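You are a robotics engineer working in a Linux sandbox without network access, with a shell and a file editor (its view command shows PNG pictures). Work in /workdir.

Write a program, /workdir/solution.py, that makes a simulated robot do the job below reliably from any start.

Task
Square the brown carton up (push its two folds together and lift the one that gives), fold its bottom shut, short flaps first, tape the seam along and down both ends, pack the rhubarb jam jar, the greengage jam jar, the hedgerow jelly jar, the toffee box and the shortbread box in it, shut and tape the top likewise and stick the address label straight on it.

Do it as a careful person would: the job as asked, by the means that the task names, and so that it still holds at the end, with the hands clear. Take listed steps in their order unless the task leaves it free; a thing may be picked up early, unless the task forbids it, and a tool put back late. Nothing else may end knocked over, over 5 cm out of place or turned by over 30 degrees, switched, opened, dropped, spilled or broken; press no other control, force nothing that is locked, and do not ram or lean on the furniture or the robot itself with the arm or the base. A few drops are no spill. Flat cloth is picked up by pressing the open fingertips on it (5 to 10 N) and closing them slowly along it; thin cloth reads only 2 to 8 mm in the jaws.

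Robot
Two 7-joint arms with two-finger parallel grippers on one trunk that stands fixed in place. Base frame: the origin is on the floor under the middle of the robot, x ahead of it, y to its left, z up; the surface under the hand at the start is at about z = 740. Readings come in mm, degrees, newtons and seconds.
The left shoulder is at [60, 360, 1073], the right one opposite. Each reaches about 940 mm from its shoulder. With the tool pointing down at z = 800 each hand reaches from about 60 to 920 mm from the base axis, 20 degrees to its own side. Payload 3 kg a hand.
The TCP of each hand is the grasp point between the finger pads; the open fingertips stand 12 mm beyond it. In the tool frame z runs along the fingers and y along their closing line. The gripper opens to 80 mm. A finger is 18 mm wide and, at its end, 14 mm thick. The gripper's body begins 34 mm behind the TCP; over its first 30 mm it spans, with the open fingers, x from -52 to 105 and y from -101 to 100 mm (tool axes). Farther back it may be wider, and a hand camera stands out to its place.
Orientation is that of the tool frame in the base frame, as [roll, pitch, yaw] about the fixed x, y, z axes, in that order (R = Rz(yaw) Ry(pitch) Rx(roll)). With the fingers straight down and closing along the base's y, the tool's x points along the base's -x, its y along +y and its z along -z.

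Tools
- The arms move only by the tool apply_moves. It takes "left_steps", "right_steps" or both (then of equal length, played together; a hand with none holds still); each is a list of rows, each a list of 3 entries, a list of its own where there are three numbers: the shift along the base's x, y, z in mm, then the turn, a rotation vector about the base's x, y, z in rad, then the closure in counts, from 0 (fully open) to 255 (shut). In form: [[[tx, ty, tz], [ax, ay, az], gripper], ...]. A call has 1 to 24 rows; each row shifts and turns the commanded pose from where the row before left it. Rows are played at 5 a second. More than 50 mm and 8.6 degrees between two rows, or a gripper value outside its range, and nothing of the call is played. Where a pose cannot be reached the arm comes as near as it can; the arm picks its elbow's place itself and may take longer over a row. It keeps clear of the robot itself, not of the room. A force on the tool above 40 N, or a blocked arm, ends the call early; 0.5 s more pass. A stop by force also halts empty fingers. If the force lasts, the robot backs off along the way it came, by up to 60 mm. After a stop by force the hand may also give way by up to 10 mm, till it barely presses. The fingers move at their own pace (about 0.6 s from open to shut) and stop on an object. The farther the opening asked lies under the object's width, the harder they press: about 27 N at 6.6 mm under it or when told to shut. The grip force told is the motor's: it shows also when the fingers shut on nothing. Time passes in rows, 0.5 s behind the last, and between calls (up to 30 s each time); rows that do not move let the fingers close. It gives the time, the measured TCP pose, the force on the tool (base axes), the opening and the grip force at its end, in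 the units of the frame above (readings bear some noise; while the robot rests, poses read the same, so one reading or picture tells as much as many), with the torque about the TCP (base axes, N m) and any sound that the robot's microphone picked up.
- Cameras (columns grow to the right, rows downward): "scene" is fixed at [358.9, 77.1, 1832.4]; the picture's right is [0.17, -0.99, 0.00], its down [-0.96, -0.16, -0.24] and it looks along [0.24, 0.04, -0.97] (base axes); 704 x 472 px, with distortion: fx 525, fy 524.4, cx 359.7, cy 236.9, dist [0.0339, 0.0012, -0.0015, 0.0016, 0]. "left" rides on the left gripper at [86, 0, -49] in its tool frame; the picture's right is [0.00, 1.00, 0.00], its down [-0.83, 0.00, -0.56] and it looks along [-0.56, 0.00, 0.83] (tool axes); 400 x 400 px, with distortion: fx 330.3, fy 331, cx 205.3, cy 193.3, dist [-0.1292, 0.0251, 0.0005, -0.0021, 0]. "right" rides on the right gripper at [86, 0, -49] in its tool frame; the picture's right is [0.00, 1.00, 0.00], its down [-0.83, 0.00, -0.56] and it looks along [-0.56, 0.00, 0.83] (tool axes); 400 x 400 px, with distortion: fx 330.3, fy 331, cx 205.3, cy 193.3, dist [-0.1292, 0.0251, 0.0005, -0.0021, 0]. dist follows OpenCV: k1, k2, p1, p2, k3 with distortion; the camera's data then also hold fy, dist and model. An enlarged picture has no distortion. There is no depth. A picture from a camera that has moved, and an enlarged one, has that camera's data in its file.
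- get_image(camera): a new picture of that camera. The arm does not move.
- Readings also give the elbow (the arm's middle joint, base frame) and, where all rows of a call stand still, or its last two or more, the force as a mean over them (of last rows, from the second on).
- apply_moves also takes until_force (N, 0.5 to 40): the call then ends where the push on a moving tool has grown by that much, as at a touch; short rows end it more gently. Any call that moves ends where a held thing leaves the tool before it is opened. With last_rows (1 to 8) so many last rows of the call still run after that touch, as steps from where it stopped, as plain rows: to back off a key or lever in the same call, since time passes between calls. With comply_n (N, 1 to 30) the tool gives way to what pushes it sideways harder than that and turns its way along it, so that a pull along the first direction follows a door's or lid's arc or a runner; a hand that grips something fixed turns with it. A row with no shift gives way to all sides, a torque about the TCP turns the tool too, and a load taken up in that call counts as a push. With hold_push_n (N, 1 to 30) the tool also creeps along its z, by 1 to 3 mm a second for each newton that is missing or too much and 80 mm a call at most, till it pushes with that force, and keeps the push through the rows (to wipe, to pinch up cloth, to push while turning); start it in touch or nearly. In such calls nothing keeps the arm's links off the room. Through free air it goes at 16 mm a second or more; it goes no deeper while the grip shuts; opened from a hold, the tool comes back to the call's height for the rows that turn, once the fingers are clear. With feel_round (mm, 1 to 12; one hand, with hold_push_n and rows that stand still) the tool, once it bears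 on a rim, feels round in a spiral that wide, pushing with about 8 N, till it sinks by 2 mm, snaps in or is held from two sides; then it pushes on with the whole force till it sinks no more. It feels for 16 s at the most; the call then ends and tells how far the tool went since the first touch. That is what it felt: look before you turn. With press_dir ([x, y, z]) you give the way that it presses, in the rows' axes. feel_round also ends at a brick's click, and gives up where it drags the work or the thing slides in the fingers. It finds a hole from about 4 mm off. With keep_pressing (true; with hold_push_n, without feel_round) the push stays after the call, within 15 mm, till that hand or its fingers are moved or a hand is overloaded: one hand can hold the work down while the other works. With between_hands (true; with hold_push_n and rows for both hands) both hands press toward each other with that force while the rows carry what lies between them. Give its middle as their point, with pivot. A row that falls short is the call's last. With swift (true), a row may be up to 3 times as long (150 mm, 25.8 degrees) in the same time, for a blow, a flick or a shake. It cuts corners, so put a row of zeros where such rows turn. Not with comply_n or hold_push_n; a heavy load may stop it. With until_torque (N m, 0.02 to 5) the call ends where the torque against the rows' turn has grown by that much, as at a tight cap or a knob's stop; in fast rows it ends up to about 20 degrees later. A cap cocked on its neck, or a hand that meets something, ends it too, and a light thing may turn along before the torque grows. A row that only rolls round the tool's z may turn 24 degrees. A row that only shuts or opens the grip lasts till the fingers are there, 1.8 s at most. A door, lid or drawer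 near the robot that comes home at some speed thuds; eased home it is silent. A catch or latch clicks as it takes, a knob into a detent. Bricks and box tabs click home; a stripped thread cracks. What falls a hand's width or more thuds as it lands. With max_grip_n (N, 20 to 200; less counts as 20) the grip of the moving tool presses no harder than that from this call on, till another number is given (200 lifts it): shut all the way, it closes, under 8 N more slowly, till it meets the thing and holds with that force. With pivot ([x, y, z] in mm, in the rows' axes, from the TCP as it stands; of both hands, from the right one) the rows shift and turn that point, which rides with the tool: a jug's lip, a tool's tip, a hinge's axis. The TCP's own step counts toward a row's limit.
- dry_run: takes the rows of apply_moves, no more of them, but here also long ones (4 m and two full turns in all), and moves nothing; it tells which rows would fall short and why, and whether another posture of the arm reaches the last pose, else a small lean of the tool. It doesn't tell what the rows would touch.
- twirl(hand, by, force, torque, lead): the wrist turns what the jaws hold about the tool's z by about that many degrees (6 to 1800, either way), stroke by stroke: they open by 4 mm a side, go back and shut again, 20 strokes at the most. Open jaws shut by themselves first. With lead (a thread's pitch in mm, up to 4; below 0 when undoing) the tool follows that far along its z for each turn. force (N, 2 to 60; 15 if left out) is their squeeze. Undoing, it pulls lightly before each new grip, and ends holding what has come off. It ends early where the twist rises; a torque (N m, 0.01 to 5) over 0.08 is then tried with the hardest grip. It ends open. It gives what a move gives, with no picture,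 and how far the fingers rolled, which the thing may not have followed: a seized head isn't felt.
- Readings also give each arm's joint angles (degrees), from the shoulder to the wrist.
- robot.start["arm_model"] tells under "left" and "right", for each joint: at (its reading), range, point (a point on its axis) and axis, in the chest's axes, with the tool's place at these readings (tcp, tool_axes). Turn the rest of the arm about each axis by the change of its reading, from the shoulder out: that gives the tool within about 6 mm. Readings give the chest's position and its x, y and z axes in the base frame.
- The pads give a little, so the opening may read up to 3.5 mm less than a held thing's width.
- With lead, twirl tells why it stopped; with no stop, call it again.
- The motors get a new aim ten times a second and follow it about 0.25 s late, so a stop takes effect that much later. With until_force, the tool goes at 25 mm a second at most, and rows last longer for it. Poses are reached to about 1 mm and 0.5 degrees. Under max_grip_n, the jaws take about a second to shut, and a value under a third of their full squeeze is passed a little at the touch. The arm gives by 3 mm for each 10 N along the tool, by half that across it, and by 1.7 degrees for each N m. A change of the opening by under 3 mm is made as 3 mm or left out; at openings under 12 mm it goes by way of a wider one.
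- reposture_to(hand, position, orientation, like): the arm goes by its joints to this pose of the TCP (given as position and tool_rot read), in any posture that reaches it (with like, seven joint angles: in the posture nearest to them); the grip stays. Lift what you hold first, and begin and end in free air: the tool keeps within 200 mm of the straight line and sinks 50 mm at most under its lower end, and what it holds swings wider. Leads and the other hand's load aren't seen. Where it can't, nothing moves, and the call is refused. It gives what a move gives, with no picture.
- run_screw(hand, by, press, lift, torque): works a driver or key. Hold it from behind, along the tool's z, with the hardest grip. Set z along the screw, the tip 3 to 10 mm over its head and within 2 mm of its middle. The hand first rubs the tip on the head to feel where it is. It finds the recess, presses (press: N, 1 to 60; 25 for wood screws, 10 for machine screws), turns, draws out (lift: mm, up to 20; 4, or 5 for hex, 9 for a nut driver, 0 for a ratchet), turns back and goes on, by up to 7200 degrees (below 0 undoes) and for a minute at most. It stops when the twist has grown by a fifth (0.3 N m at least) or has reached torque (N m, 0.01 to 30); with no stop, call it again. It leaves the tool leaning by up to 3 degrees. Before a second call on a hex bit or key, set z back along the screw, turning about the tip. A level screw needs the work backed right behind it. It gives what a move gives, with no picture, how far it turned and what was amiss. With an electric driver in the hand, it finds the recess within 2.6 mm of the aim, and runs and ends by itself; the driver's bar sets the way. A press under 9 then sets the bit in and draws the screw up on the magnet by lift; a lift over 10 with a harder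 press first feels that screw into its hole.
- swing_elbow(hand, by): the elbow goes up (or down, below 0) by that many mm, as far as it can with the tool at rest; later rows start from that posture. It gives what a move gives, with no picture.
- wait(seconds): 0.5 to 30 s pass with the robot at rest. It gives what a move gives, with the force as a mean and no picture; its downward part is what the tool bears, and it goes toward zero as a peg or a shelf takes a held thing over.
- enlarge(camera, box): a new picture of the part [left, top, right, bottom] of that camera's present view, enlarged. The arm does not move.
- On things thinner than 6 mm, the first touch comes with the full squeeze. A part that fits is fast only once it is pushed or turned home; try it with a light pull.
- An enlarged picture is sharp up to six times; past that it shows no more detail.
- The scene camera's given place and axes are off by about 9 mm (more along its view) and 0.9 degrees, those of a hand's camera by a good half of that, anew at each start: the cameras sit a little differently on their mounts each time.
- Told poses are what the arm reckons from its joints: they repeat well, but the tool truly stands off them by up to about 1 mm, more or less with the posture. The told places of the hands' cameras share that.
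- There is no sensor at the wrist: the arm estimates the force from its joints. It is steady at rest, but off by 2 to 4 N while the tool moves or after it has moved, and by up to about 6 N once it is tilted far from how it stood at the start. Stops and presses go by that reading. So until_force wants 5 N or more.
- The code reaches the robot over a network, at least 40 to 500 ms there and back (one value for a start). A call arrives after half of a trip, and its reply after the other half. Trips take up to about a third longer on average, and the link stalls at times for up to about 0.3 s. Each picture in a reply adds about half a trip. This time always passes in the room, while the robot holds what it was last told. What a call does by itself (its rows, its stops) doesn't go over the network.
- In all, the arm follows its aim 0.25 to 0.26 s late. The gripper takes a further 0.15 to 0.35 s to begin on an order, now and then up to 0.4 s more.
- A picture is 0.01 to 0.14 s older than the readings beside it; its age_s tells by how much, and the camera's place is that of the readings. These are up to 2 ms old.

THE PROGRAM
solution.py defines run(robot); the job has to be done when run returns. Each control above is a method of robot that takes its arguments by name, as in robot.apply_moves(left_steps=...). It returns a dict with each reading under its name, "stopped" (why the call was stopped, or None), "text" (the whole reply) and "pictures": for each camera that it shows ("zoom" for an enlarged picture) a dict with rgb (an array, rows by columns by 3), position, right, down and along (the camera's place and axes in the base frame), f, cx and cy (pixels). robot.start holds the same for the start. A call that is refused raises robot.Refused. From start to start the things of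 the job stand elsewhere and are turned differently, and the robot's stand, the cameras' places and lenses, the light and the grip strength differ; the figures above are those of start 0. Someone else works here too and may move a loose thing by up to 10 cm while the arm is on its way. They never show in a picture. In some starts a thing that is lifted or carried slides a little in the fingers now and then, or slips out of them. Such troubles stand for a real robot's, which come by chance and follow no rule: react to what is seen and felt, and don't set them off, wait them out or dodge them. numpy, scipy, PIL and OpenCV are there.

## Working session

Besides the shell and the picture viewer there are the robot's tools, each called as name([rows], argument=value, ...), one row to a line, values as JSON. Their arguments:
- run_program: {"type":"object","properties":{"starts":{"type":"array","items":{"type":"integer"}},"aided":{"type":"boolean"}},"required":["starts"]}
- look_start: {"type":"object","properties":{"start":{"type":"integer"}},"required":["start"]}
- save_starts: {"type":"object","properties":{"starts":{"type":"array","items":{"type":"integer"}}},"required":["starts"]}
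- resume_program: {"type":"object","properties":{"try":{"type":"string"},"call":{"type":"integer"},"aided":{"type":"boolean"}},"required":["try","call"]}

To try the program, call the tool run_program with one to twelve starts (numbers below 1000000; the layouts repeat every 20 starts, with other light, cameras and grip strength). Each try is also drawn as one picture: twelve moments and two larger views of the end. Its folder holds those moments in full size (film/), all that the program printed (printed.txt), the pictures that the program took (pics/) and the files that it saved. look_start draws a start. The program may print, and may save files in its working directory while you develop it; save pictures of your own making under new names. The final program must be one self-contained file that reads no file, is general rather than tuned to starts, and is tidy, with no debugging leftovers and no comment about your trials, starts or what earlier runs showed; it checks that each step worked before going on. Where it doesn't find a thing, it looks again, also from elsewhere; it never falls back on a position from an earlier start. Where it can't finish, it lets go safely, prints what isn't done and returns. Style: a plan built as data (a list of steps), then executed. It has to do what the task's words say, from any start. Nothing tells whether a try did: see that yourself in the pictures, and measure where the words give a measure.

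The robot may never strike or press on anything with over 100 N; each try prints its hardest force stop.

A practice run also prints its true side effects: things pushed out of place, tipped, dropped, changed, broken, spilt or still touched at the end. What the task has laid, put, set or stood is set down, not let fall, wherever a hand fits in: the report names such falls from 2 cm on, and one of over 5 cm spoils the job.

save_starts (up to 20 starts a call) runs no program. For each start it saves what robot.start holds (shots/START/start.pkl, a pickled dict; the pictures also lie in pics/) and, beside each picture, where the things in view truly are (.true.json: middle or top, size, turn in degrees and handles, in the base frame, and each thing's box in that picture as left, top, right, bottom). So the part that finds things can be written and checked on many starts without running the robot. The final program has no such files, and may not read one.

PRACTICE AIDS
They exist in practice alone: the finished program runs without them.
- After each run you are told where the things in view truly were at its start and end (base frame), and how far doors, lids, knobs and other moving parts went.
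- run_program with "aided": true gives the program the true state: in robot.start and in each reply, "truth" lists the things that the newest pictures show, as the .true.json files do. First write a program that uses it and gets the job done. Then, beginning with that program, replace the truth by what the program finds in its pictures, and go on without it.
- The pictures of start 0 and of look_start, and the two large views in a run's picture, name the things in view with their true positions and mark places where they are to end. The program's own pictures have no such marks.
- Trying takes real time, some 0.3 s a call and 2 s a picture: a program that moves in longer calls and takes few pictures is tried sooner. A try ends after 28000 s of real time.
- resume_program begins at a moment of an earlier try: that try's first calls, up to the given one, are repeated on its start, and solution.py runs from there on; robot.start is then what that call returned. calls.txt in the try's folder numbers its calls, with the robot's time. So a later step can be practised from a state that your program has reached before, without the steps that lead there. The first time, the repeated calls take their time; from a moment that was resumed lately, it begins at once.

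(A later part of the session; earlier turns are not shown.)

```bash
cd /workdir; cat src/70_tape.py
```

```text
# ------------------------------------------------------------------ handling the tape gun

GRIP = np.array([-28.0, -16, 29])           # where the gun is held, right behind the roll, in its frame as it lies
BUTT, NOSE = -134, 150                      # the last place to hold its handle, and its front end
HANDLE, HANGING = 22, 380                   # the handle's width, and the height at which a hanging gun is carried


def on_feeder(job):
    return world(job.label, border(60, 60, FEEDER, 10) + 26 * X)


def off_the_feeder(job, place):
    """The nearest place for the gun at which the wide hand that takes it clears the label's feeder."""
    places = [place + [0, shift, 0] for shift in span(0, 90, 5)]
    return next((one for one in places if clearance(at(one, Pose(GRIP, down(), OPEN)), on_feeder(job)) > 12), place)


def shut_on_handle(job, force):
    opening = job.arms.grip("right", SHUT, max_grip_n=force)
    require(abs(opening - HANDLE) < 3, "the gun's handle is not between the fingers")


def grip_handle(job, height):
    """Close the right hand on the gun's handle, this much higher than for carrying it."""
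    arms, grasp = job.arms, Pose(GRIP + height * Z, down(), OPEN)
    behind = moved(grasp, -9 * X)
    try:
        arms.drive("right", [raised(behind, 75)], job.gun)
        arms.drive("right", [behind], job.gun, until_force=20)
        arms.drive("right", [opened(grasp, HANDLE + 10)], job.gun, step=3)
        shut_on_handle(job, 200)
    except Trouble:
        release_gun(job)
        raise
    if job.gun_home is None:
        job.gun_home = job.gun.copy()
    return at(job.gun, grasp)


def release_gun(job):
    """Open the right hand, draw it back from the roll and lift it."""
    hand = opened(job.arms.aim["right"], OPEN)
    clear = moved(hand, 6 * hand.R[:, 0])
    job.arms.drive("right", [hand, clear, raised(clear, 180)], step=20)


def slide_gun(job, place):
    """Draw the gun over the table by the upper edge of its handle, with the hand above the feeder."""
    if apart(place, job.gun) > 1:
        grip_handle(job, 17)
        job.arms.drive("right", [Pose(GRIP + 17 * Z, down(), SHUT)], place, step=10)
        release_gun(job)
        job.gun = place.copy()


def carry_gun(job, path):
    job.arms.drive("right", [opened(pose, SHUT) for pose in path], step=30, sweep=6, rest=2)
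    opening = job.arms.measured("right").opening
    if opening < HANDLE - 6:
        raise Slipped("the gun has slipped out")
    require(opening < HANDLE + 2, "the gun has turned in the fingers")


def lay_gun(job):
    """Lower the held gun to its place and let go; if it hangs and lands on its nose, swing the hand down round that."""
    arms, (_, rest, place) = job.arms, job.held
    arms.set_down("right", arms.aim["right"]._replace(p=rest.p + Z))
    landed, length = arms.aim["right"], NOSE - local(place, rest.p)[0]
    angle = np.degrees(np.arcsin(min((landed.p[2] + 5) / length, 1)))
    tilt = Rotation.from_matrix(landed.R @ rest.R.T).as_rotvec()

    def swung(part):
        ahead = max(1.1 * length * (1 - cos(angle * part)) - 90 * (1 - cos(angle)), 0)
        height = 1 + (landed.p[2] + 8 - rest.p[2]) * sin(angle * part) / sin(angle)
        return Pose(rest.p + turn(Z, place[2]) @ [ahead, 0, height], Rotation.from_rotvec(tilt * part).as_matrix() @ rest.R, SHUT)

    if landed.p[2] > rest.p[2] + 25:
        arms.drive("right", [moved(landed, 20 * Z), moved(swung(1), 12 * Z)], step=15)
        with contextlib.suppress(Touched):
            arms.drive("right", [swung(part) for part in span(1, 0, 1 / 10)], until_force=20)
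    job.gun, job.held = place, None
    release_gun(job)


def hang_gun_home(job, grasp, flip):
    """Lift the gun by its handle in a light grip, so that it hangs, and lay it near its home, turned over if flip."""
    arms, place = job.arms, off_the_feeder(job, job.gun_home) * [1, 1, 0] + [0, 15, 0]
    yaw = 180 * (flip != (abs(wrap(heading("right", grasp) - job.gun[2])) > 90))
    rest = at(place, Pose(local(job.gun, grasp.p) * [1, -1 if flip else 1, 1], down(yaw), OPEN))
    arms.travel(300, right=backed(grasp, 60))
    try:
        arms.drive("right", [grasp], until_force=15)
        shut_on_handle(job, 20)
    except Trouble:
        release_gun(job)
        raise
    job.held = Held("right", rest, place)
    carry_gun(job, arms.route("right", raised(rest._replace(R=turn(Y, -30 * flip) @ rest.R), HANGING), HANGING))
    lay_gun(job)


def drag_gun(job, press):
    """Draw the gun toward its home under the fingertips, which press on its roll."""
    arms, way = job.arms, np.append((job.gun_home - job.gun)[:2], 0)
    arms.travel(300, right=backed(press, 40))
    arms.drive("right", [press], step=4, rest=2)
    arms.drive("right", [moved(press, 120 * unit(way))], step=10)
    arms.drive("right", [raised(arms.aim["right"], 180)], step=20)


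def first_free(job, poses, *points):
    """The first of these poses round the gun that the right hand reaches past all other things, or None."""
    carton = [border(OUTER_L + 5, OUTER_W + 10, height) for height in (20, BOTTOM_UP)]
    left_hand = [ring(120, [300], job.anchor.p)] if job.anchor else []
    points = np.vstack([on_leaflet(job, 10), on_feeder(job), world(job.carton, np.vstack(carton)), *left_hand, *points])
    return next((pose for pose in (at(job.gun, pose) for pose in poses) if clearance(pose, points) > 3
                 and reachable("right", pose) and reachable("right", raised(pose, HANGING))), None)


def fetch_gun(job):
    """Find the gun after a mishap, and bring it back near its home with the proper side up."""
    shapes = {1: tape_gun(), -1: overturned_gun()}
    for _ in range(6):
        views, spots = overlook(job, 250, ["right"]), table_spots(job, 1000, 350, 8)
        guess, score, face = max(((*search(views, shape, spots), face) for face, shape in shapes.items()),
                                 key=lambda found: found[1])
        require(score > 0.65, "the tape gun does not lie on the table")
        job.gun = fit(views, shapes[face], guess, [10, 10, 8])[0]
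        if (face > 0 and apart(job.gun, job.gun_home) < 110 and abs(wrap(job.gun[2] - job.gun_home[2])) < 30
                and first_free(job, [Pose(GRIP + 17 * Z, down(), OPEN)])):
            return
        hub = np.array([HUB[0], face * HUB[1], 62])
        grasp = first_free(job, [Pose(np.array([x, face * GRIP[1], GRIP[2]]), down(yaw) @ turn(Y, tilt), 50)
                                 for x in (BUTT, -100, -66) for tilt in (0, 20, -20) for yaw in (0, 180)],
                           world(job.gun, ring(55, [58], hub)))
        press = first_free(job, [Pose(hub, down(yaw) @ turn(Y, tilt), 40) for tilt in (0, 12, -12) for yaw in span(0, 345, 15)])
        if grasp:
            hang_gun_home(job, grasp, face < 0 and local(job.gun, grasp.p)[0] < BUTT + 1)
        else:
            require(press, "the tape gun lies where it cannot be taken")
            drag_gun(job, press)
    raise Trouble("the tape gun does not come back to its place")


def take_gun(job):
    """Find the gun and close the right hand on its handle."""
    if job.gun_home is not None:
        fetch_gun(job)
    for _ in range(4):
        last = job.gun
        job.arms.travel(220, last, right=Pose(GRIP + 150 * Z, down(), OPEN))
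        job.gun = pinpoint(job, "right", "tape gun", tape_gun(), last)[0]
        if near(job.gun, last, 20, 12):
            break
    slide_gun(job, off_the_feeder(job, job.gun))
    job.held = Held("right", grip_handle(job, 0), job.gun)


# ------------------------------------------------------------------ tape and label

ROLLER_RADIUS = 12.5
LEVER = np.array([171.0, -34, 0])           # from the grip to the roller
LABEL_OFFSET = -38                          # the label goes on the middle of the right flap
SHUT_FLAPS = (90, 90, 90, 90)
TAILS = {BOTTOM_UP: 54, UPRIGHT: 47}        # how far the tape runs down each end

# The right arm's joints, elbow out, for pointing ahead at the feeder and over the carton.
PEELING, LAYING = [-80, 45, 60, 145, -135, 35, -10], [-10, 40, 60, 120, -100, 55, 28]


def gun_axes(lean):
    """The upright gun: nose down at lean 0, nose ahead at 90, the roll on the far or upper side."""
    return np.column_stack([[sin(lean), 0, -cos(lean)], [cos(lean), 0, sin(lean)], -Y])


def droop(view):
    """How far the held gun's nose has sunk in the fingers, from where its handle's edges would meet in the picture."""
    rows = np.arange(40, 280, 2)
    count, labels = cv2.connectedComponents(np.uint8(view.mask("red")[rows]))
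    require(count > 1, "the gun's handle is not in sight")
    handle = labels == np.bincount(labels[labels > 0]).argmax()
    widths = CANVAS - handle[:, ::-1].argmax(1) - handle.argmax(1)
    slope, width = theilslopes(widths, rows - MIDDLE)[:2]
    return 90 - CAMERA_SLOPE - np.degrees(np.arctan2(width, -slope * view.focal))


class Roller:
    """Guides the held gun's roller over the carton.

    A point is x, z (from the top), the way that the face there looks (0 far, 90 up, 180 near) and
    the gun's lean, then the force to press with or the gap to leave.
    """

    def __init__(self, job, top):
        self.arms, self.carton, self.top = job.arms, job.carton, top
        self.lever, self.grip = LEVER.copy(), down()

    def allow_for_droop(self, limit):
        angle = droop(self.arms.look("right"))
        require(abs(angle) < limit, "the gun has turned in the fingers")
        self.grip = turn(Y, -angle) @ down()

    def pose(self, x, z, facing, lean, press=0, gap=0):
        """The hand's pose for a point, set deeper by what arm and grip give under the force."""
        normal, gun = np.array([cos(facing), 0, sin(facing)]), gun_axes(lean)
        sideways = np.cross(gun[:, 2], unit(gun @ self.lever))
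        give = 0.45 * normal + 1.05 * sideways * (sideways @ normal)
        roller = [x, 0, self.top + z] + normal * (ROLLER_RADIUS + gap) - press * give
        return at(self.carton, Pose(roller - gun @ self.lever, gun @ self.grip, SHUT))

    def roll(self, *points, step=4, sweep=3):
        """Go through the points; returns what was heard on the way."""
        self.arms.sounds.clear()
        self.arms.drive("right", [self.pose(*point) for point in points], step=step, sweep=sweep, rest=2)
        return "".join(self.arms.sounds)

    def feel(self, x, z, facing, lean):
        """Step toward a face till the roller lags behind its aim, and learn from that where it sits in the grip."""
        normal, lags = np.array([cos(facing), 0, sin(facing)]), []
        for gap in span(6, -18, 3):
            self.roll((x, z, facing, lean, 0, gap))
            hand = self.arms.measured("right")
            height = (local(self.carton, hand.p + hand.R @ self.grip.T @ self.lever) - [x, 0, self.top + z]) @ normal
            lags.append(height - gap)
            if lags[-1] - min(lags) > 2:
                self.lever -= (height - ROLLER_RADIUS + 1) * (normal @ gun_axes(lean))
                return
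        raise Trouble("the roller does not meet the carton where it should")


def start_tape(roller, tail, press):
    """Press the tape's end on the far wall and roll it up the wall, over the edge and onto the seam."""
    roller.feel(OUTER_L, -tail, 0, 3)
    heard = roller.roll((OUTER_L, -tail, 0, 3, press), (OUTER_L, 26 - tail, 0, 3, press + 1))
    require("rip" in heard, "the tape does not take on the far end")
    roller.roll((OUTER_L, -8, 0, 3, press + 2), step=6)
    roller.roll((OUTER_L, -6, 0, 3, 0, 1), *((OUTER_L, 0, facing, 0, 0, 2 + facing / 45) for facing in (0, 30, 60, 90)),
                (108, 0, 90, 0, 0, 6))
    roller.feel(108, 0, 90, 0)
    require("rip" in roller.roll((108, 0, 90, 0, 10), (40, 0, 90, 0, 10), step=5), "the tape does not unroll")


def follow_seam(roller):
    """Roll on along the seam, lean the gun back at its end, and round the near edge without pressing on it."""
    heard = roller.roll((-30, 0, 90, 8, 10), (-109, 0, 90, 22, 10), step=8)
    require("rip" in heard, "the tape does not unroll along the seam")
    roller.roll((-106, 0, 90, 42, 8), (-106, 0, 90, 62, 7.5), step=8)
    roller.roll((-114, 0, 90, 65, 7), (-115, 0, 115, 68, 4), (-117, -2, 140, 70, 1), (-OUTER_L, -4, 160, 72, 0, 1),
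                (-OUTER_L, -6, 180, 75, 0, 1.5), (-OUTER_L, -12, 180, 75, 0, 6))


def end_tape(roller, tail):
    """Roll the tape down the near wall, tip the gun till its blade cuts, and take the gun off."""
    roller.feel(-OUTER_L, -12, 180, 75)
    for start, press in ((-12, 11), (-6, 14), (-6, 17)):
        if "rip" in roller.roll((-OUTER_L, start, 180, 75, press), (-OUTER_L, -tail, 180, 72, press + 1), step=5):
            break
    cut = False
    for lean in (42, 36, 30):
        heard = roller.roll((-OUTER_L, -tail, 180, lean, 7), step=6, sweep=2)
        cut |= "snap" in heard
        if cut and not heard.endswith("rip"):
            break
    require(cut, "the blade does not cut the tape")
    roller.roll((-OUTER_L, -tail, 180, lean, 0, 35), step=6)
    roller.roll((-OUTER_L, -20, 180, 45, 0, 45), (-OUTER_L, 90, 180, 45, 0, 45), step=10)


def tape_seam(job, attempt, hinge):
    """Tape the far end, the seam and the near end, while the left hand holds the carton wherever the gun is not."""
    arms, top, tail = job.arms, hinge + CARD / 2, TAILS[hinge]
    if not job.anchor:
        locate_carton(job, standing_carton(hinge, SHUT_FLAPS))
        arms.travel(hinge + 130, job.carton, left=astride(hinge + 85), right=Pose(np.array([0, -300, 330.0]), down(70), OPEN))
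    hold_shut(job, hinge, 4)
    expect_flaps(job, hinge, SHUT_FLAPS, "the flaps are not shut", hands=["right"])
    take_gun(job)
    carton, roller = job.carton, Roller(job, top)
    lifted = moved(arms.aim["right"], 100 * Z)
    carry_gun(job, [lifted, Pose(raised(lifted, 280).p + 30 * Y, gun_axes(90) @ down(), SHUT),
                    at(carton, Pose(np.array([160, -225, top + 200]), gun_axes(20) @ down(), SHUT)),
                    roller.pose(OUTER_L, 40, 0, 3, gap=18), roller.pose(OUTER_L, -tail, 0, 3, gap=12)])
    roller.allow_for_droop(6 + 2 * attempt)
    start_tape(roller, tail, 11 + attempt)

    edge, job.anchor = flap_pose(Y, HALF_W, hinge, 90, 18, 50), None
    arms.drive("left", [astride(top + 18), moved(astride(top + 48), 60 * Y),
                        Pose(np.array([-40, 140, top + 70]), down(-90), OPEN), moved(edge, 30 * Z), moved(edge, 3 * Z)],
               carton, step=20)
    arms.drive("left", [moved(edge, -7 * Z)], carton, step=3, rest=2)
    follow_seam(roller)

    arms.drive("left", [moved(edge, 35 * Z), astride(top + 40, 70, 70), astride(top + 4, 70, 70)], carton, step=20)
    arms.drive("left", [astride(top - 10, 70, 70)], carton, step=3, rest=2)
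    end_tape(roller, tail)
    arms.drive("left", [astride(top + 50, 70, 70), Pose(np.array([0, 260, top + 160]), down(-45), OPEN)], carton, step=20)


def withdraw_gun(job):
    """Take the gun away from the carton; the left hand makes way unless it has to keep the flaps shut."""
    arms, hand = job.arms, job.arms.aim["right"]
    if apart(hand.p, job.held.pose.p) > 60:
        hand = moved(hand, [25 * np.sign(hand.p[0] - job.carton[0]), 0, 10])
        arms.drive("right", [hand], step=8)
    if not job.anchor:
        arms.travel(300, left=aside("left"))
    hand = raised(hand, 240 - (hand.R @ down() @ LEVER)[2])
    beside_it = [max(hand.p[0], job.carton[0] - 60), min(hand.p[1], job.carton[1] - 230), hand.p[2]]
    arms.drive("right", [hand, hand._replace(p=np.array(beside_it))], step=20)


def put_gun_back(job, attempt, hinge):
    """Lay the gun down where it was taken from."""
    arms, place = job.arms, off_the_feeder(job, job.gun_home)
    rest = at(place, Pose(GRIP, down(), OPEN))
    if job.held:
        way = [at(job.carton, Pose(np.array([-60, -230, hinge + 190.0]), gun_axes(90) @ down(), SHUT)), raised(rest, 230)]
    else:
        take_gun(job)
        way = [raised(arms.aim["right"], 130), raised(rest, 130)]
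    job.held = Held("right", rest, place)
    carry_gun(job, way)
    lay_gun(job)
    slide_gun(job, job.gun_home)
    job.gun = pinpoint(job, "right", "tape gun", tape_gun(), job.gun_home)[0]
    require(near(job.gun, job.gun_home, 25, 15), "the gun does not lie in its place")
    job.gun_home = None


def tape_contrast(job, top, end, slope):
    """How much the seam differs from the card beside it, from the carton's middle to one end and down that end."""
    job.arms.travel(top + 120, job.carton, left=camera_pose([end * OUTER_L, 0, top], 90 + 90 * end, slope, 220))
    view = job.arms.look("left")
    line = np.vstack([lattice(end * span(0, 110, 10), [0], [top]), lattice([end * OUTER_L], [0], top - span(10, 40, 5))])
    stripes = world(job.carton, line + lattice([0], [-8, 8, -45, 45], [0])[:, None])
    logs = np.log(pick(view.image, view.project(stripes)) + 4)
    return np.linalg.norm(logs[:2].mean(0) - logs[2:].mean(0), axis=1)


def check_tape(job, attempt, hinge):
    """With both hands off, the flaps have to stay shut, and tape has to show along the seam and down both ends."""
    expect_flaps(job, hinge, SHUT_FLAPS, "the tape does not hold the flaps shut", 12)
    job.arms.reposture("right", aside("right"))
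    for end in (-1, 1):
        require(any(np.sum(tape_contrast(job, hinge + CARD / 2, end, slope) < 0.07) < 2 for slope in (36, 26)),
                "the tape does not run the whole way")


def label_pose(x, z, pitch, opening):
    """The right hand pointing ahead and down by the pitch, one finger over the other."""
    return Pose(np.array([x, 0, z], float), turn(Y, pitch - 90) @ down(90), opening)


def peel_label(job, attempt):
    """Take the label by its free end and peel it off the feeder."""
    arms = job.arms
    for _ in range(3):
        last = job.label
        arms.travel(280, left=aside("left"), right=camera_pose(world(last, FEEDER * Z), 90, 11, 240))
        view = arms.look("right")
        guess = search([view], label_feeder(), around(last, 120, 4), span(-30, 30, 3))[0]
        job.label, quality = fit([view], address_label(FEEDER), guess, [15, 15, 6], (5, 2.5))
        if near(job.label, last, 25, 20):
            break
    require(quality[0] > 0.6, "the label is not on its feeder")
    arms.reposture("right", at(job.label, label_pose(0, 240, 50, 50)), PEELING)
    arms.drive("right", [label_pose(x, z, 50, 50) for x, z in ((-20, 180), (-72, 130), (-72, 89), (-45, 89))],
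               job.label, step=12, rest=2)
    arms.drive("right", [label_pose(-37, 111, 50, 50)], job.label, step=5, rest=1)
    arms.grip("right", SHUT, max_grip_n=20)
    arms.drive("right", [label_pose(-20, 159, 50, SHUT), label_pose(-10, 229, 50, SHUT)], job.label, step=8, rest=1)
    stuck = world(job.label, lattice(span(0, 45, 15), span(-30, 30, 15), [FEEDER]))
    require(share([arms.look("right")], "dark", stuck)[0] > 0.4, "the label has stayed on its feeder")


def lay_label(job, attempt):
    """Lower the hanging label lengthwise on the right flap and let go; if it has clung, the left hand holds it down."""
    arms, flap, top = job.arms, beside(job.carton, LABEL_OFFSET), UPRIGHT + CARD / 2
    far_end = Pose(np.array([42, 0, top + 11]), turn(Z, 45) @ turn(Y, 25) @ down(-180), 8)

    def guide(*points, **options):
        arms.drive("right", [label_pose(x, top + z, pitch, arms.aim["right"].opening) for x, z, pitch in points],
                   flap, **options)

    if apart(arms.aim["right"].p, flap) > 150:
        arms.drive("right", [moved(raised(arms.aim["right"], 290), 20 * X)])
        arms.reposture("right", at(flap, label_pose(-27, 290, 40, SHUT)), LAYING)
    guide((-27, 115, 40), (-27, 80, 40), step=20, rest=2)
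    guide((-27, 68, 40), (-40, 48, 45), (-47, 30, 50), step=4, rest=1)
    if attempt:
        arms.travel(200, flap, left=moved(backed(far_end, 50), 100 * Y))
        arms.drive("left", [backed(far_end, 50), backed(far_end, 15)], flap, step=20)
        arms.drive("left", [far_end], flap, step=4, rest=2)
    arms.grip("right", 12)
    guide((-70, 30, 50), step=3, rest=1)
    guide((-90, 90, 50), step=10)
    if attempt:
        arms.drive("left", [backed(far_end, 50), moved(backed(far_end, 50), 100 * Y)], flap, step=20)
        arms.travel(200, left=aside("left"))
    covered = world(flap, lattice(span(-15, 45, 15), span(-24, 24, 12), [top]))
    require(share([arms.look("right")], "brown", covered)[0] < 0.4, "the label clings to a finger")


def press_label(job, attempt):
    """Press the label down at both ends and in the middle."""
    arms, flap = job.arms, beside(job.carton, LABEL_OFFSET)
    for x in (38, 0, -38):
        press = Pose(np.array([x, 0, UPRIGHT + CARD / 2 + 9]), turn(X, 10) @ down(90), 8)
        arms.drive("right", [moved(press, 25 * Z)], flap, step=20)
        arms.drive("right", [press], flap, step=5, rest=3)
        arms.drive("right", [moved(press, 25 * Z)], flap, step=10)


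def check_label(job, attempt):
    """The label has to show on the flap, in line with the carton."""
    arms, aimed, top = job.arms, beside(job.carton, LABEL_OFFSET), UPRIGHT + CARD / 2
    arms.travel(260, right=camera_pose(world(aimed, top * Z), 90, 20 - 8 * attempt, 260))
    view = arms.look("right")
    guess = search([view], address_label(top), around(aimed, 40, 3))[0]
    place, quality = fit([view], address_label(top), guess, [15, 15, 6], (5, 2.5))
    require(quality[0] > 0.5 and near(place, aimed, 25, 6), "the label is not straight on the carton")
```

```bash
cd /workdir; cat src/80_plan.py; cat src/9_dev.py; cat tools/build.py
```

```text
# ------------------------------------------------------------------ the plan

def clear_hands(job, attempt=0):
    """Lift both hands away from the work."""
    job.arms.travel(330, **{hand: aside(hand) for hand in HANDS})


# tries: how often a step may fail; back: how many steps before it the work is then taken up again.
Step = namedtuple("Step", "name action tries arguments back", defaults=(3, (), 0))
PLAN = [Step("survey the table", survey),
        Step("calibrate the cameras", calibrate),
        Step("find the things", find_things),
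        Step("tell the goods apart", name_goods),
        Step("clear the work spot", make_room, 10),
        Step("slide the carton to the work spot", slide_carton),
        Step("square the carton up", square_up, 6),
        Step("stand it bottom up", stand_bottom_up),
        Step("fold the short bottom flaps", fold_short_bottom_flaps),
        Step("swing the seam into line", swing_carton),
        Step("fold the long bottom flaps", fold_long_bottom_flaps),
        Step("tape the bottom", tape_seam, 6, [BOTTOM_UP]),
        Step("put the tape gun back", put_gun_back, 6, [BOTTOM_UP]),
        Step("check the bottom tape", check_tape, 3, [BOTTOM_UP], 2),
        Step("turn the carton upright", turn_upright),
        Step("spread the top flaps", spread_flaps),
        *(step for good in GOODS for step in (Step(f"pack the {good.name}", pack, 8, [good]),
                                              Step(f"check the {good.name}", check_packed, 3, [good]))),
        Step("fold the short top flaps", fold_short_top_flaps),
        Step("fold the long top flaps", fold_long_top_flaps),
        Step("tape the top", tape_seam, 6, [UPRIGHT]),
        Step("put the tape gun back", put_gun_back, 6, [UPRIGHT]),
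        Step("check the top tape", check_tape, 3, [UPRIGHT], 2),
        Step("peel the label off", peel_label),
        Step("lay the label on", lay_label),
        Step("press the label down", press_label),
        Step("check the label", check_label, 2),
        Step("clear the hands", clear_hands)]


def draw_in(job):
    """Bring a hand whose arm is stretched nearer to its shoulder, so that it can move freely again."""
    for hand in HANDS:
        if job.arms.reading[hand + "_joint angles"][3] < 45:
            pose = job.arms.aim[hand]
            job.arms.drive(hand, [moved(pose, 80 * unit(shoulder(hand) - pose.p))], step=15)


def free_hand(job, trouble):
    """After trouble, put a held thing down where it belongs, or note where it has fallen."""
    arms, (hand, pose, place) = job.arms, job.held
    if isinstance(trouble, Slipped) or arms.measured(hand).opening < 10:
        place[:2] += (arms.aim[hand].p - pose.p)[:2]
        job.held = None
    elif hand == "right":
        withdraw_gun(job)
    arms.drive(hand, [raised(arms.aim[hand], 330)], step=30)
    arms.reposture(hand, raised(pose, 330))
    if job.held and hand == "right":
        lay_gun(job)
    elif job.held:
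        arms.drive(hand, [opened(moved(pose, 40 * Z), SHUT)], step=30)
        arms.set_down(hand, moved(pose, Z))
        job.held = None
    arms.grip(hand, pose.opening)
    arms.drive(hand, [raised(arms.aim[hand], 200)], step=20)


def perform(job, step, attempt):
    """Try a step once; returns whether it worked."""
    try:
        step.action(job, attempt, *step.arguments)
        return True
    except Trouble as trouble:
        print(f"{step.name}: {trouble}")
        for _ in range(3):
            with contextlib.suppress(Trouble):
                draw_in(job)
                if job.held:
                    free_hand(job, trouble)
        return False


def give_up(job, steps):
    """Set down what is still held, lift the hands away and tell which steps are left."""
    if job.held:
        hand, here = job.held.hand, job.arms.aim[job.held.hand]
        with contextlib.suppress(Trouble):
            job.arms.set_down(hand, moved(here, (job.held.pose.p - here.p) * Z))
            job.arms.grip(hand, job.held.pose.opening)
    for hand in HANDS:
        with contextlib.suppress(Trouble):
            job.arms.travel(330, **{hand: aside(hand)})
    print("Not done: " + "; ".join(step.name for step in steps))


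def run(robot):
    job, index, failures = Job(robot), 0, [0] * len(PLAN)
    while index < len(PLAN):
        step = PLAN[index]
        if perform(job, step, failures[index]):
            index += 1
            continue
        failures[index] += 1
        if failures[index] == step.tries or job.held:
            return give_up(job, PLAN[index:])
        index -= step.back
    print("The carton is packed, taped and labelled.")
import pickle, os, sys, traceback, copy, time
np.set_printoptions(precision=1, suppress=True, linewidth=200)
OPT = dict(a.split('=') for a in DEV_ARGS if '=' in a)
LOG = open('log.txt', 'w', buffering=1)
def log(*a): LOG.write(" ".join(map(str, a)) + "\n")
def f0(v): return ','.join(f'{x:.0f}' for x in v)
class Spy:
    def __init__(s, robot, n):
        s._r = robot; s.n = n; s.start = robot.start; s.Refused = robot.Refused; s.T = {}; s.seen = {}; s.note(robot.start); s.step = ''
    def note(s, r):
        s.now = {t['name'].replace('brown carton ', ''): t for t in r.get('truth') or []}
        for k, t in s.now.items():
            if 'centre' in t and 'now' not in t and k != 'brown carton' and k in s.T and min(r.get(h + '_grasp_force', 0) * -1 for h in HANDS) > -8 and np.linalg.norm(np.subtract(t['centre'], s.T[k]['centre'])) > 6: log('   moved', k, f0(s.T[k]['centre']), '->', f0(t['centre']), 't%.0f' % t['tilt'], 'seen', s.seen[k])
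        s.T.update(s.now)
        for k in s.now: s.seen[k] = s.n
    def state(s):
        ab = {'back': 'B', 'front': 'F', 'left': 'L', 'right': 'R', 'bottom': 'b', 'top': 't', 'flap': '', 'wall': 'w'}
        c = s.now.get('brown carton')
        return (f"({f0(c['centre'])} y{c['yaw']:.1f} t{c['tilt']:.0f}) " if c else '') + ' '.join(f"{''.join(ab.get(w, w) for w in n.split())}{v['now']:.0f}" for n, v in sorted(s.now.items()) if 'now' in v and abs(v['now']) > 2)
    def __getattr__(s, name):
        def call(**kw):
            s.n += 1
            try: r = getattr(s._r, name)(**kw)
            except s._r.Refused as e:
                log(s.n, name, 'REFUSED', e); raise
            s.note(r)
            if 'left_position' in r and name != 'get_image':
                fr = [f for f in traceback.extract_stack()[:-1] if f.name not in ('call', 'play', 'move', 'drive', 'both', 'grip', 'travel', 'reposture', 'wait', 'roll')][-1]
                o = f'{s.n} {fr.name}:{fr.lineno} {name[:4]}'
                for h in HANDS:
                    if h + '_steps' in kw or kw.get('hand') == h:
                        o += f" |{h[0]} {f0(r[h + '_position'] - TABLE)} F{f0(r[h + '_ft_force'])} w{r[h + '_grip_width']:.0f}{('g%.0f' % r[h + '_grasp_force']) if r[h + '_grasp_force'] > 8 else ''} q{f0(r[h + '_joint angles'])}"
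                        if r[h + '_grasp_force'] > 8:
                            R = Rotation.from_euler('xyz', r[h + '_tool_rot'], True).as_matrix()
                            for k, t in ((k, t) for k, t in s.now.items() if 'centre' in t):
                                d = (np.array(t['centre']) - r[h + '_position']) @ R
                                if 'now' not in t and k != 'brown carton' and np.linalg.norm(d) < 62: o += f" <{k[:4]} {f0(d)} t{t['tilt']:.0f}>"
                log(o, s.state(), [l for l in r['text'].splitlines() if not l.startswith(('left_', 'right_', 'chest', 'truth', 'clock', 'pictures', 'stopped', 'left joints', 'right joints'))] or '', r['stopped'] or '')
            return r
        return call
_look = Arms.look
def look(self, hand):
    v = _look(self, hand); spy = self.robot; os.makedirs('views', exist_ok=True)
    pickle.dump((hand, self.reading['pictures'][hand], tuple(self.measured(hand)), self.gains[hand], dict(self.mount_error), dict(spy.T), dict(spy.seen), spy.step), open(f'views/{spy.n:03d}.pkl', 'wb'))
    return v
Arms.look = look
_fit = fit
def fit(views, shape, guess, *a, **k):
    v, q = _fit(views, shape, guess, *a, **k); log('   fit', shape.colour, np.array(guess), '->', v, (q * 100).round().astype(int)); return v, q
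_droop = droop
def droop(v):
    a = _droop(v); log('   droop %.1f' % a); return a
_loc = locate_carton
def locate_carton(job, *shapes, hands=HANDS, proper=None, complaint='the carton is not as it should be'):
    extras = shapes[0].extras
    def spy():
        if not proper: return True
        def prof(f, e, a):
            if e == 'return' and f.f_code.co_name == 'proper': log('   flaps', extras, np.array(f.f_locals['changes']))
        sys.setprofile(prof)
        try: return proper()
        finally: sys.setprofile(None)
    return _loc(job, *shapes, hands=hands, proper=spy, complaint=complaint)
_tc = tape_contrast
def tape_contrast(*a):
    c = _tc(*a); log('   tape', a[2:], (c * 100).round().astype(int)); return c
_perform, _Job, _run = perform, Job, run
def perform(job, step, attempt):
    spy = job.arms.robot; i = [s.name + str(s.arguments) for s in ALL].index(step.name + str(step.arguments))
    if i >= int(OPT.get('until', 99)): raise StopIteration
    state = {k: v for k, v in job.__dict__.items() if k not in ('arms', 'views')}
    state['anchor'] = job.anchor and tuple(job.anchor); state['held'] = job.held and (job.held[0], tuple(job.held[1]), job.held[2])
    if not os.path.exists(f'state{i}.pkl'): pickle.dump((spy.n, state, dict(aim={h: tuple(p) for h, p in job.arms.aim.items()}, gains=job.arms.gains, mount_error=job.arms.mount_error)), open(f'state{i}.pkl', 'wb'))
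    spy.step = i; log(f'== {i} {step.name} @{spy.n} t={job.arms.reading["clock"]:.0f}', 'AGAIN' if attempt else '')
    ok = _perform(job, step, attempt)
    log('   est', job.carton, 'goods', {k[:4]: (v[:2] - spy.T[k]['centre'][:2]).round().tolist() for k, v in job.goods.items() if k in spy.T})
    return ok
ALL = list(PLAN)
def Job(robot):
    first, n = 0, 0
    if 'from' in OPT:
        src, first = OPT['from'].split(':'); first = int(first)
        n, state, armstate = pickle.load(open(f'/workdir/runs/{src}/state{first}.pkl', 'rb')); first = int(OPT.get('at', first))
    job = _Job(Spy(robot, n))
    if 'from' in OPT:
        job.__dict__.update(state); job.packing = first > 15; aim = armstate.pop('aim'); job.arms.__dict__.update(armstate); job.arms.aim = {h: Pose(*p) for h, p in aim.items()}
        job.anchor = job.anchor and Pose(*job.anchor); job.held = job.held and Held(job.held[0], Pose(*job.held[1]), job.held[2])
    PLAN[:] = [s._replace(tries=min(s.tries, int(OPT.get('tries', 99)))) if s.tries <= 3 else s for s in ALL[first:]]
    return job
_print = print
def print(s): log('!!', s); _print(s[:110])
def run(robot):
    try: _run(robot)
    except StopIteration: _print('stopped')
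    except Exception: _print(traceback.format_exc()[-600:])
import sys,glob
parts=sorted(glob.glob('/workdir/src/[1-8]*.py'))
s=''.join(open(p).read() for p in parts)
open('/workdir/dev/sol.py','w').write(s)
if len(sys.argv)>1:
    exp=[a[4:] for a in sys.argv if a.startswith('exp=')]
    if exp: s=''.join(open(p).read() for p in parts[:-1])+open(exp[0]).read()+'\n'+open(parts[-1]).read()
    if sys.argv[1]=='final': open('/workdir/solution.py','w').write(s)
    else: open('/workdir/solution.py','w').write(s+'\n\nDEV_ARGS='+repr(sys.argv[1:])+'\n'+open('/workdir/src/9_dev.py').read())
```

```bash
cd /workdir; cat src/10_head.py src/20_things.py
```

```text
"""Make up a flat carton, pack five goods in it, tape it shut and label it.

All things are found with the two hand cameras, which are first calibrated on the
outline of the flat carton. Lengths are in mm, angles in degrees, forces in N.
Heights count from the table top, and a *place* is (x, y, yaw) on the table.
"""
import contextlib
import itertools
from collections import namedtuple

import cv2
import numpy as np
from scipy.optimize import least_squares
from scipy.spatial import cKDTree
from scipy.spatial.transform import Rotation
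from scipy.stats import theilslopes

# ------------------------------------------------------------------ geometry

X, Y, Z = np.eye(3)
TABLE = 740.0 * Z                           # the table top over the floor
HANDS = ("left", "right")
SIDE = {"left": 1, "right": -1}


class Trouble(Exception):
    """A step did not work."""


def unit(v):
    return np.asarray(v, float) / np.linalg.norm(v)


def turn(axis, degrees):
    return Rotation.from_rotvec(unit(axis) * np.radians(degrees)).as_matrix()


def sin(degrees):
    return np.sin(np.radians(degrees))


def cos(degrees):
    return np.cos(np.radians(degrees))


def wrap(angle, period=360):
    return (angle + period / 2) % period - period / 2


def frame(z, x=None, y=None):
    """Tool axes from the fingers' direction and a hint for one other axis."""
    z = unit(z)
    y = unit(np.cross(z, x)) if y is None else unit(y - z * np.dot(y, z))
    return np.column_stack([np.cross(y, z), y, z])


def down(yaw=0.0):
    """Fingers straight down; at yaw 0 they close along y and the camera faces outward."""
    return turn(Z, yaw) @ frame(-Z, x=-X)


def world(place, points):
    """Points given in the frame of a place, in the base frame."""
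    return np.asarray(points, float) @ turn(Z, place[2]).T + [place[0], place[1], 0]


def beside(place, left):
    """The place that lies this far to the left of a place."""
    return np.array([*world(place, left * Y)[:2], place[2]])


def local(place, points):
    return (np.asarray(points, float) - [place[0], place[1], 0]) @ turn(Z, place[2])


def lattice(*axes):
    """All combinations of the given coordinates, one per row."""
    grids = np.meshgrid(*axes, indexing="ij")
    return np.column_stack([g.ravel() for g in grids]).astype(float)


def span(low, high, step):
    return np.linspace(low, high, int(round(abs(high - low) / step)) + 1)


def ring(radius, heights, centre=(0, 0), count=24):
    angles, z = lattice(np.arange(count) * 360 / count, heights).T
    return np.column_stack([centre[0] + radius * cos(angles), centre[1] + radius * sin(angles), z])


def border(half_x, half_y, height, step=15):
    """Points round a level rectangle."""
    return np.vstack([lattice(span(-half_x, half_x, step), [-half_y, half_y], [height]),
                      lattice([-half_x, half_x], span(-half_y, half_y, step), [height])])


# ------------------------------------------------------------------ the things

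# The carton: half sizes to the middle of the walls and to their outsides.
CARD, FLAP, WALL = 3.5, 80.0, 101.0
HALF_L, HALF_W = 117.0, 81.7
OUTER_L, OUTER_W = 118.5, 83.5
TUBE = 131.0                                # half length of the open tube
BOTTOM_UP, UPRIGHT = 182.0, 103.0           # height of the long flaps' hinges in either stance
SHORT_DROP = 4.0                            # the short flaps' hinges lie this much lower
FEEDER = 75.0                               # height of the label's feeder
HUB = (38.5, 11)                            # the middle of the gun's roll

# colour: what it looks like; solids: convex parts as corner lists, for any extra parameters;
# rim: outline edges count from this far over a part's foot; on, off: points that show the colour or not;
# yaws: the turns worth trying; extras: what the extra parameters are expected to be.
Shape = namedtuple("Shape", "colour solids rim on off yaws extras", defaults=[()])


def flat_carton():
    """The flat carton round its middle; the long wall of the lower layer is on the left."""
    solids = [lattice([-TUBE, TUBE], [-31.5, 191.5], [0, 3.5]),
              lattice([-TUBE, TUBE], [-191, 31.5], [9, 12.5]),
              lattice([-127.5, 127.5], [38.5, 191.5], [6.5, 10]),
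              lattice([-127.5, 127.5], [-191, -38.5], [2.5, 6]),
              lattice([-50, 50], [-195, 195], [3, 10])]
    on = np.vstack([border(120, 185, 10, 30), border(60, 100, 10, 60)])
    return Shape("card", lambda: solids, 0, on, border(142, 206, 10, 30), span(-90, 85, 5))


def lying_tube(expected):
    """The opened carton round the middle of its lower wall; the parameter is the angle of the short walls."""
    def upper_wall(angle):
        return np.array([0, -2 * HALF_W * cos(angle), 2 * HALF_W * sin(angle) + CARD / 2])

    def solids(angle):
        top = upper_wall(angle)
        edges = [lattice([-127, 127], [side * 115.5, side * OUTER_L], [0]) for side in (1, -1)]
        wall = lattice([-TUBE, TUBE], [-112.5, 112.5], [-CARD / 2, CARD / 2])
        return [wall + CARD / 2 * Z, wall + top] + [np.vstack([edge + 6 * Z, edge + top - 4 * Z]) for edge in edges]

    top = upper_wall(expected)
    on = np.vstack([border(120, 104, 0, 30) + top, border(120, 104, 3, 30)])
    return Shape("card", solids, 0, on, border(160, 145 - top[1] / 2, 0, 30) + top * [0, 0.5, 1], span(-30, 30, 5), [expected])


def standing_carton(hinge, angles):
    """The carton with its upper flaps (far, near, left, right) folded inward by these angles."""
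    def solids(*flaps):
        parts = [lattice([-OUTER_L, OUTER_L], [-OUTER_W, OUTER_W], [3, hinge - 2])]
        hinges = [(X, HALF_L, 77.5, hinge - SHORT_DROP), (-X, HALF_L, 77.5, hinge - SHORT_DROP),
                  (Y, HALF_W, 112.5, hinge), (-Y, HALF_W, 112.5, hinge)]
        for (out, half, width, height), angle in zip(hinges, flaps):
            axes = np.array([Z * cos(angle) - out * sin(angle), np.cross(Z, out), out * cos(angle) + Z * sin(angle)])
            parts.append(lattice([0, FLAP], [-width, width], [-CARD / 2, CARD / 2]) @ axes + out * half + Z * height)
        return parts
    on = np.vstack([border(110, 75, 8, 30), border(110, 75, hinge - 5, 30)]
                   + [0.85 * part + 0.15 * part.mean(0) for part in solids(*angles)[1:]])
    return Shape("card", solids, 0, on, border(220, 190, hinge, 40), span(-30, 30, 5), angles)


def jar():
    on = np.vstack([ring(19, [62], count=12), ring(9, [62], count=4)])
    return Shape("gold", lambda: [ring(22.7, [52, 62])], 9, on, ring(32, [62], count=16), [0])


def packet(colour, half, height):
    solid = lattice([-half, half], [-20, 20], [0, height])
    on = lattice(span(5 - half, half - 5, 10), [-14, -6, 6, 14], [height])
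    return Shape(colour, lambda: [solid], height - 1, on, border(half + 7, 27, height), span(-90, 80, 10))


def perched(shape, height):
    """A good's shape when it stands about this high over the table; the parameter is the true height."""
    return shape._replace(solids=lambda height: [solid + height * Z for solid in shape.solids()],
                          on=shape.on + height * Z, off=shape.off + height * Z)


def tape_gun():
    """The gun on its side plate: x runs along the handle to the nose, the roll lies toward +y."""
    solids = [lattice([-152, -21], [-26.5, -5.5], [12, 46]), ring(38, [54, 55], HUB)]
    on = np.vstack([lattice(span(-145, -30, 8), [-16], [46]), ring(28, [55], HUB, 16)])
    off = np.vstack([lattice(span(-145, -30, 16), [-40, 8], [46]), ring(47, [55], HUB, 16)])
    return Shape("red", lambda: solids, 0, on, off, span(-180, 174, 6))


def overturned_gun():
    """The gun with its side plate up, which hides the handle's front and most of the hub; the roll lies toward -y."""
    solids = [lattice([-152, -45], [5.5, 26.5], [12, 46])]
    on = np.vstack([lattice(span(-145, -55, 10), [16], [46]), lattice(span(24, 54, 6), [-37], [55])])
    off = np.vstack([lattice([-145, -100, -55], [-8, 40], [46]), lattice([-168, -20, 10, 40], [16], [52])])
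    return Shape("red", lambda: solids, 0, on, off, span(-180, 174, 6))


def address_label(height):
    solid = lattice([-57, 57], [-38, 38], [height])
    return Shape("white", lambda: [solid], 0, border(53, 34, height, 8), border(62, 43, height, 8), span(-24, 24, 3))


def label_feeder():
    """The feeder, known by the dark top that shows round the label; the origin is the label's middle."""
    on = np.vstack([lattice(span(-20, 75, 12), [-50, 50], [FEEDER]), lattice([66, 78], span(-48, 48, 12), [FEEDER])])
    off = np.vstack([lattice(span(-50, 50, 12), [-33, 0, 33], [FEEDER]), lattice([98], span(-60, 60, 15), [FEEDER])])
    return Shape("dark", None, 0, on, off, span(-30, 30, 6))


def leaflet():
    """The leaning leaflet, known by its drawings; the origin is the middle of its front edge."""
    def sheet(points):
        return np.array([[up * cos(63), across, up * sin(63)] for across, up in points])
    drawings = [(y + dy, 48 + up) for y in (102, -103) for dy, up in ((-28, 0), (28, 0), (0, 24))]
    drawings += [(y + dy, 140) for y in (150, 50, -50) for dy in (-18, 18)]
    drawings += [(y, 228) for y in (150, 50, -50, -150)]
    paper = [(y, 45) for y in (-190, -170, -35, 0, 35, 170, 190)] + [(y, 140) for y in (-180, -150, -120)]
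    paper += [(y, up) for y in (-100, 0, 100) for up in (0, 98, 185)]
    return Shape("ink", None, 0, sheet(drawings), sheet(paper), span(-24, 24, 3))


# tint: the colour of a jar's jam; half: half length; width: what the fingers span; slot: its place in
# the carton; offset: how far off its middle a box is taken, so that the finger goes between two jars.
Good = namedtuple("Good", "name shape tint height half width slot offset")
GOODS = [Good("rhubarb jam jar", jar(), (0.36, -0.04), 62, 25, 50, (-66, 24), 0),
         Good("greengage jam jar", jar(), (-0.05, 0.30), 62, 25, 50, (66, 24), 0),
         Good("hedgerow jelly jar", jar(), (0.06, -0.03), 62, 25, 50, (0, 24), 0),
         Good("toffee box", packet("blue", 30, 60), None, 60, 30, 40, (-47, -28), 14),
         Good("shortbread box", packet("yellow", 40, 55), None, 55, 40, 40, (46, -28), 13)]
```

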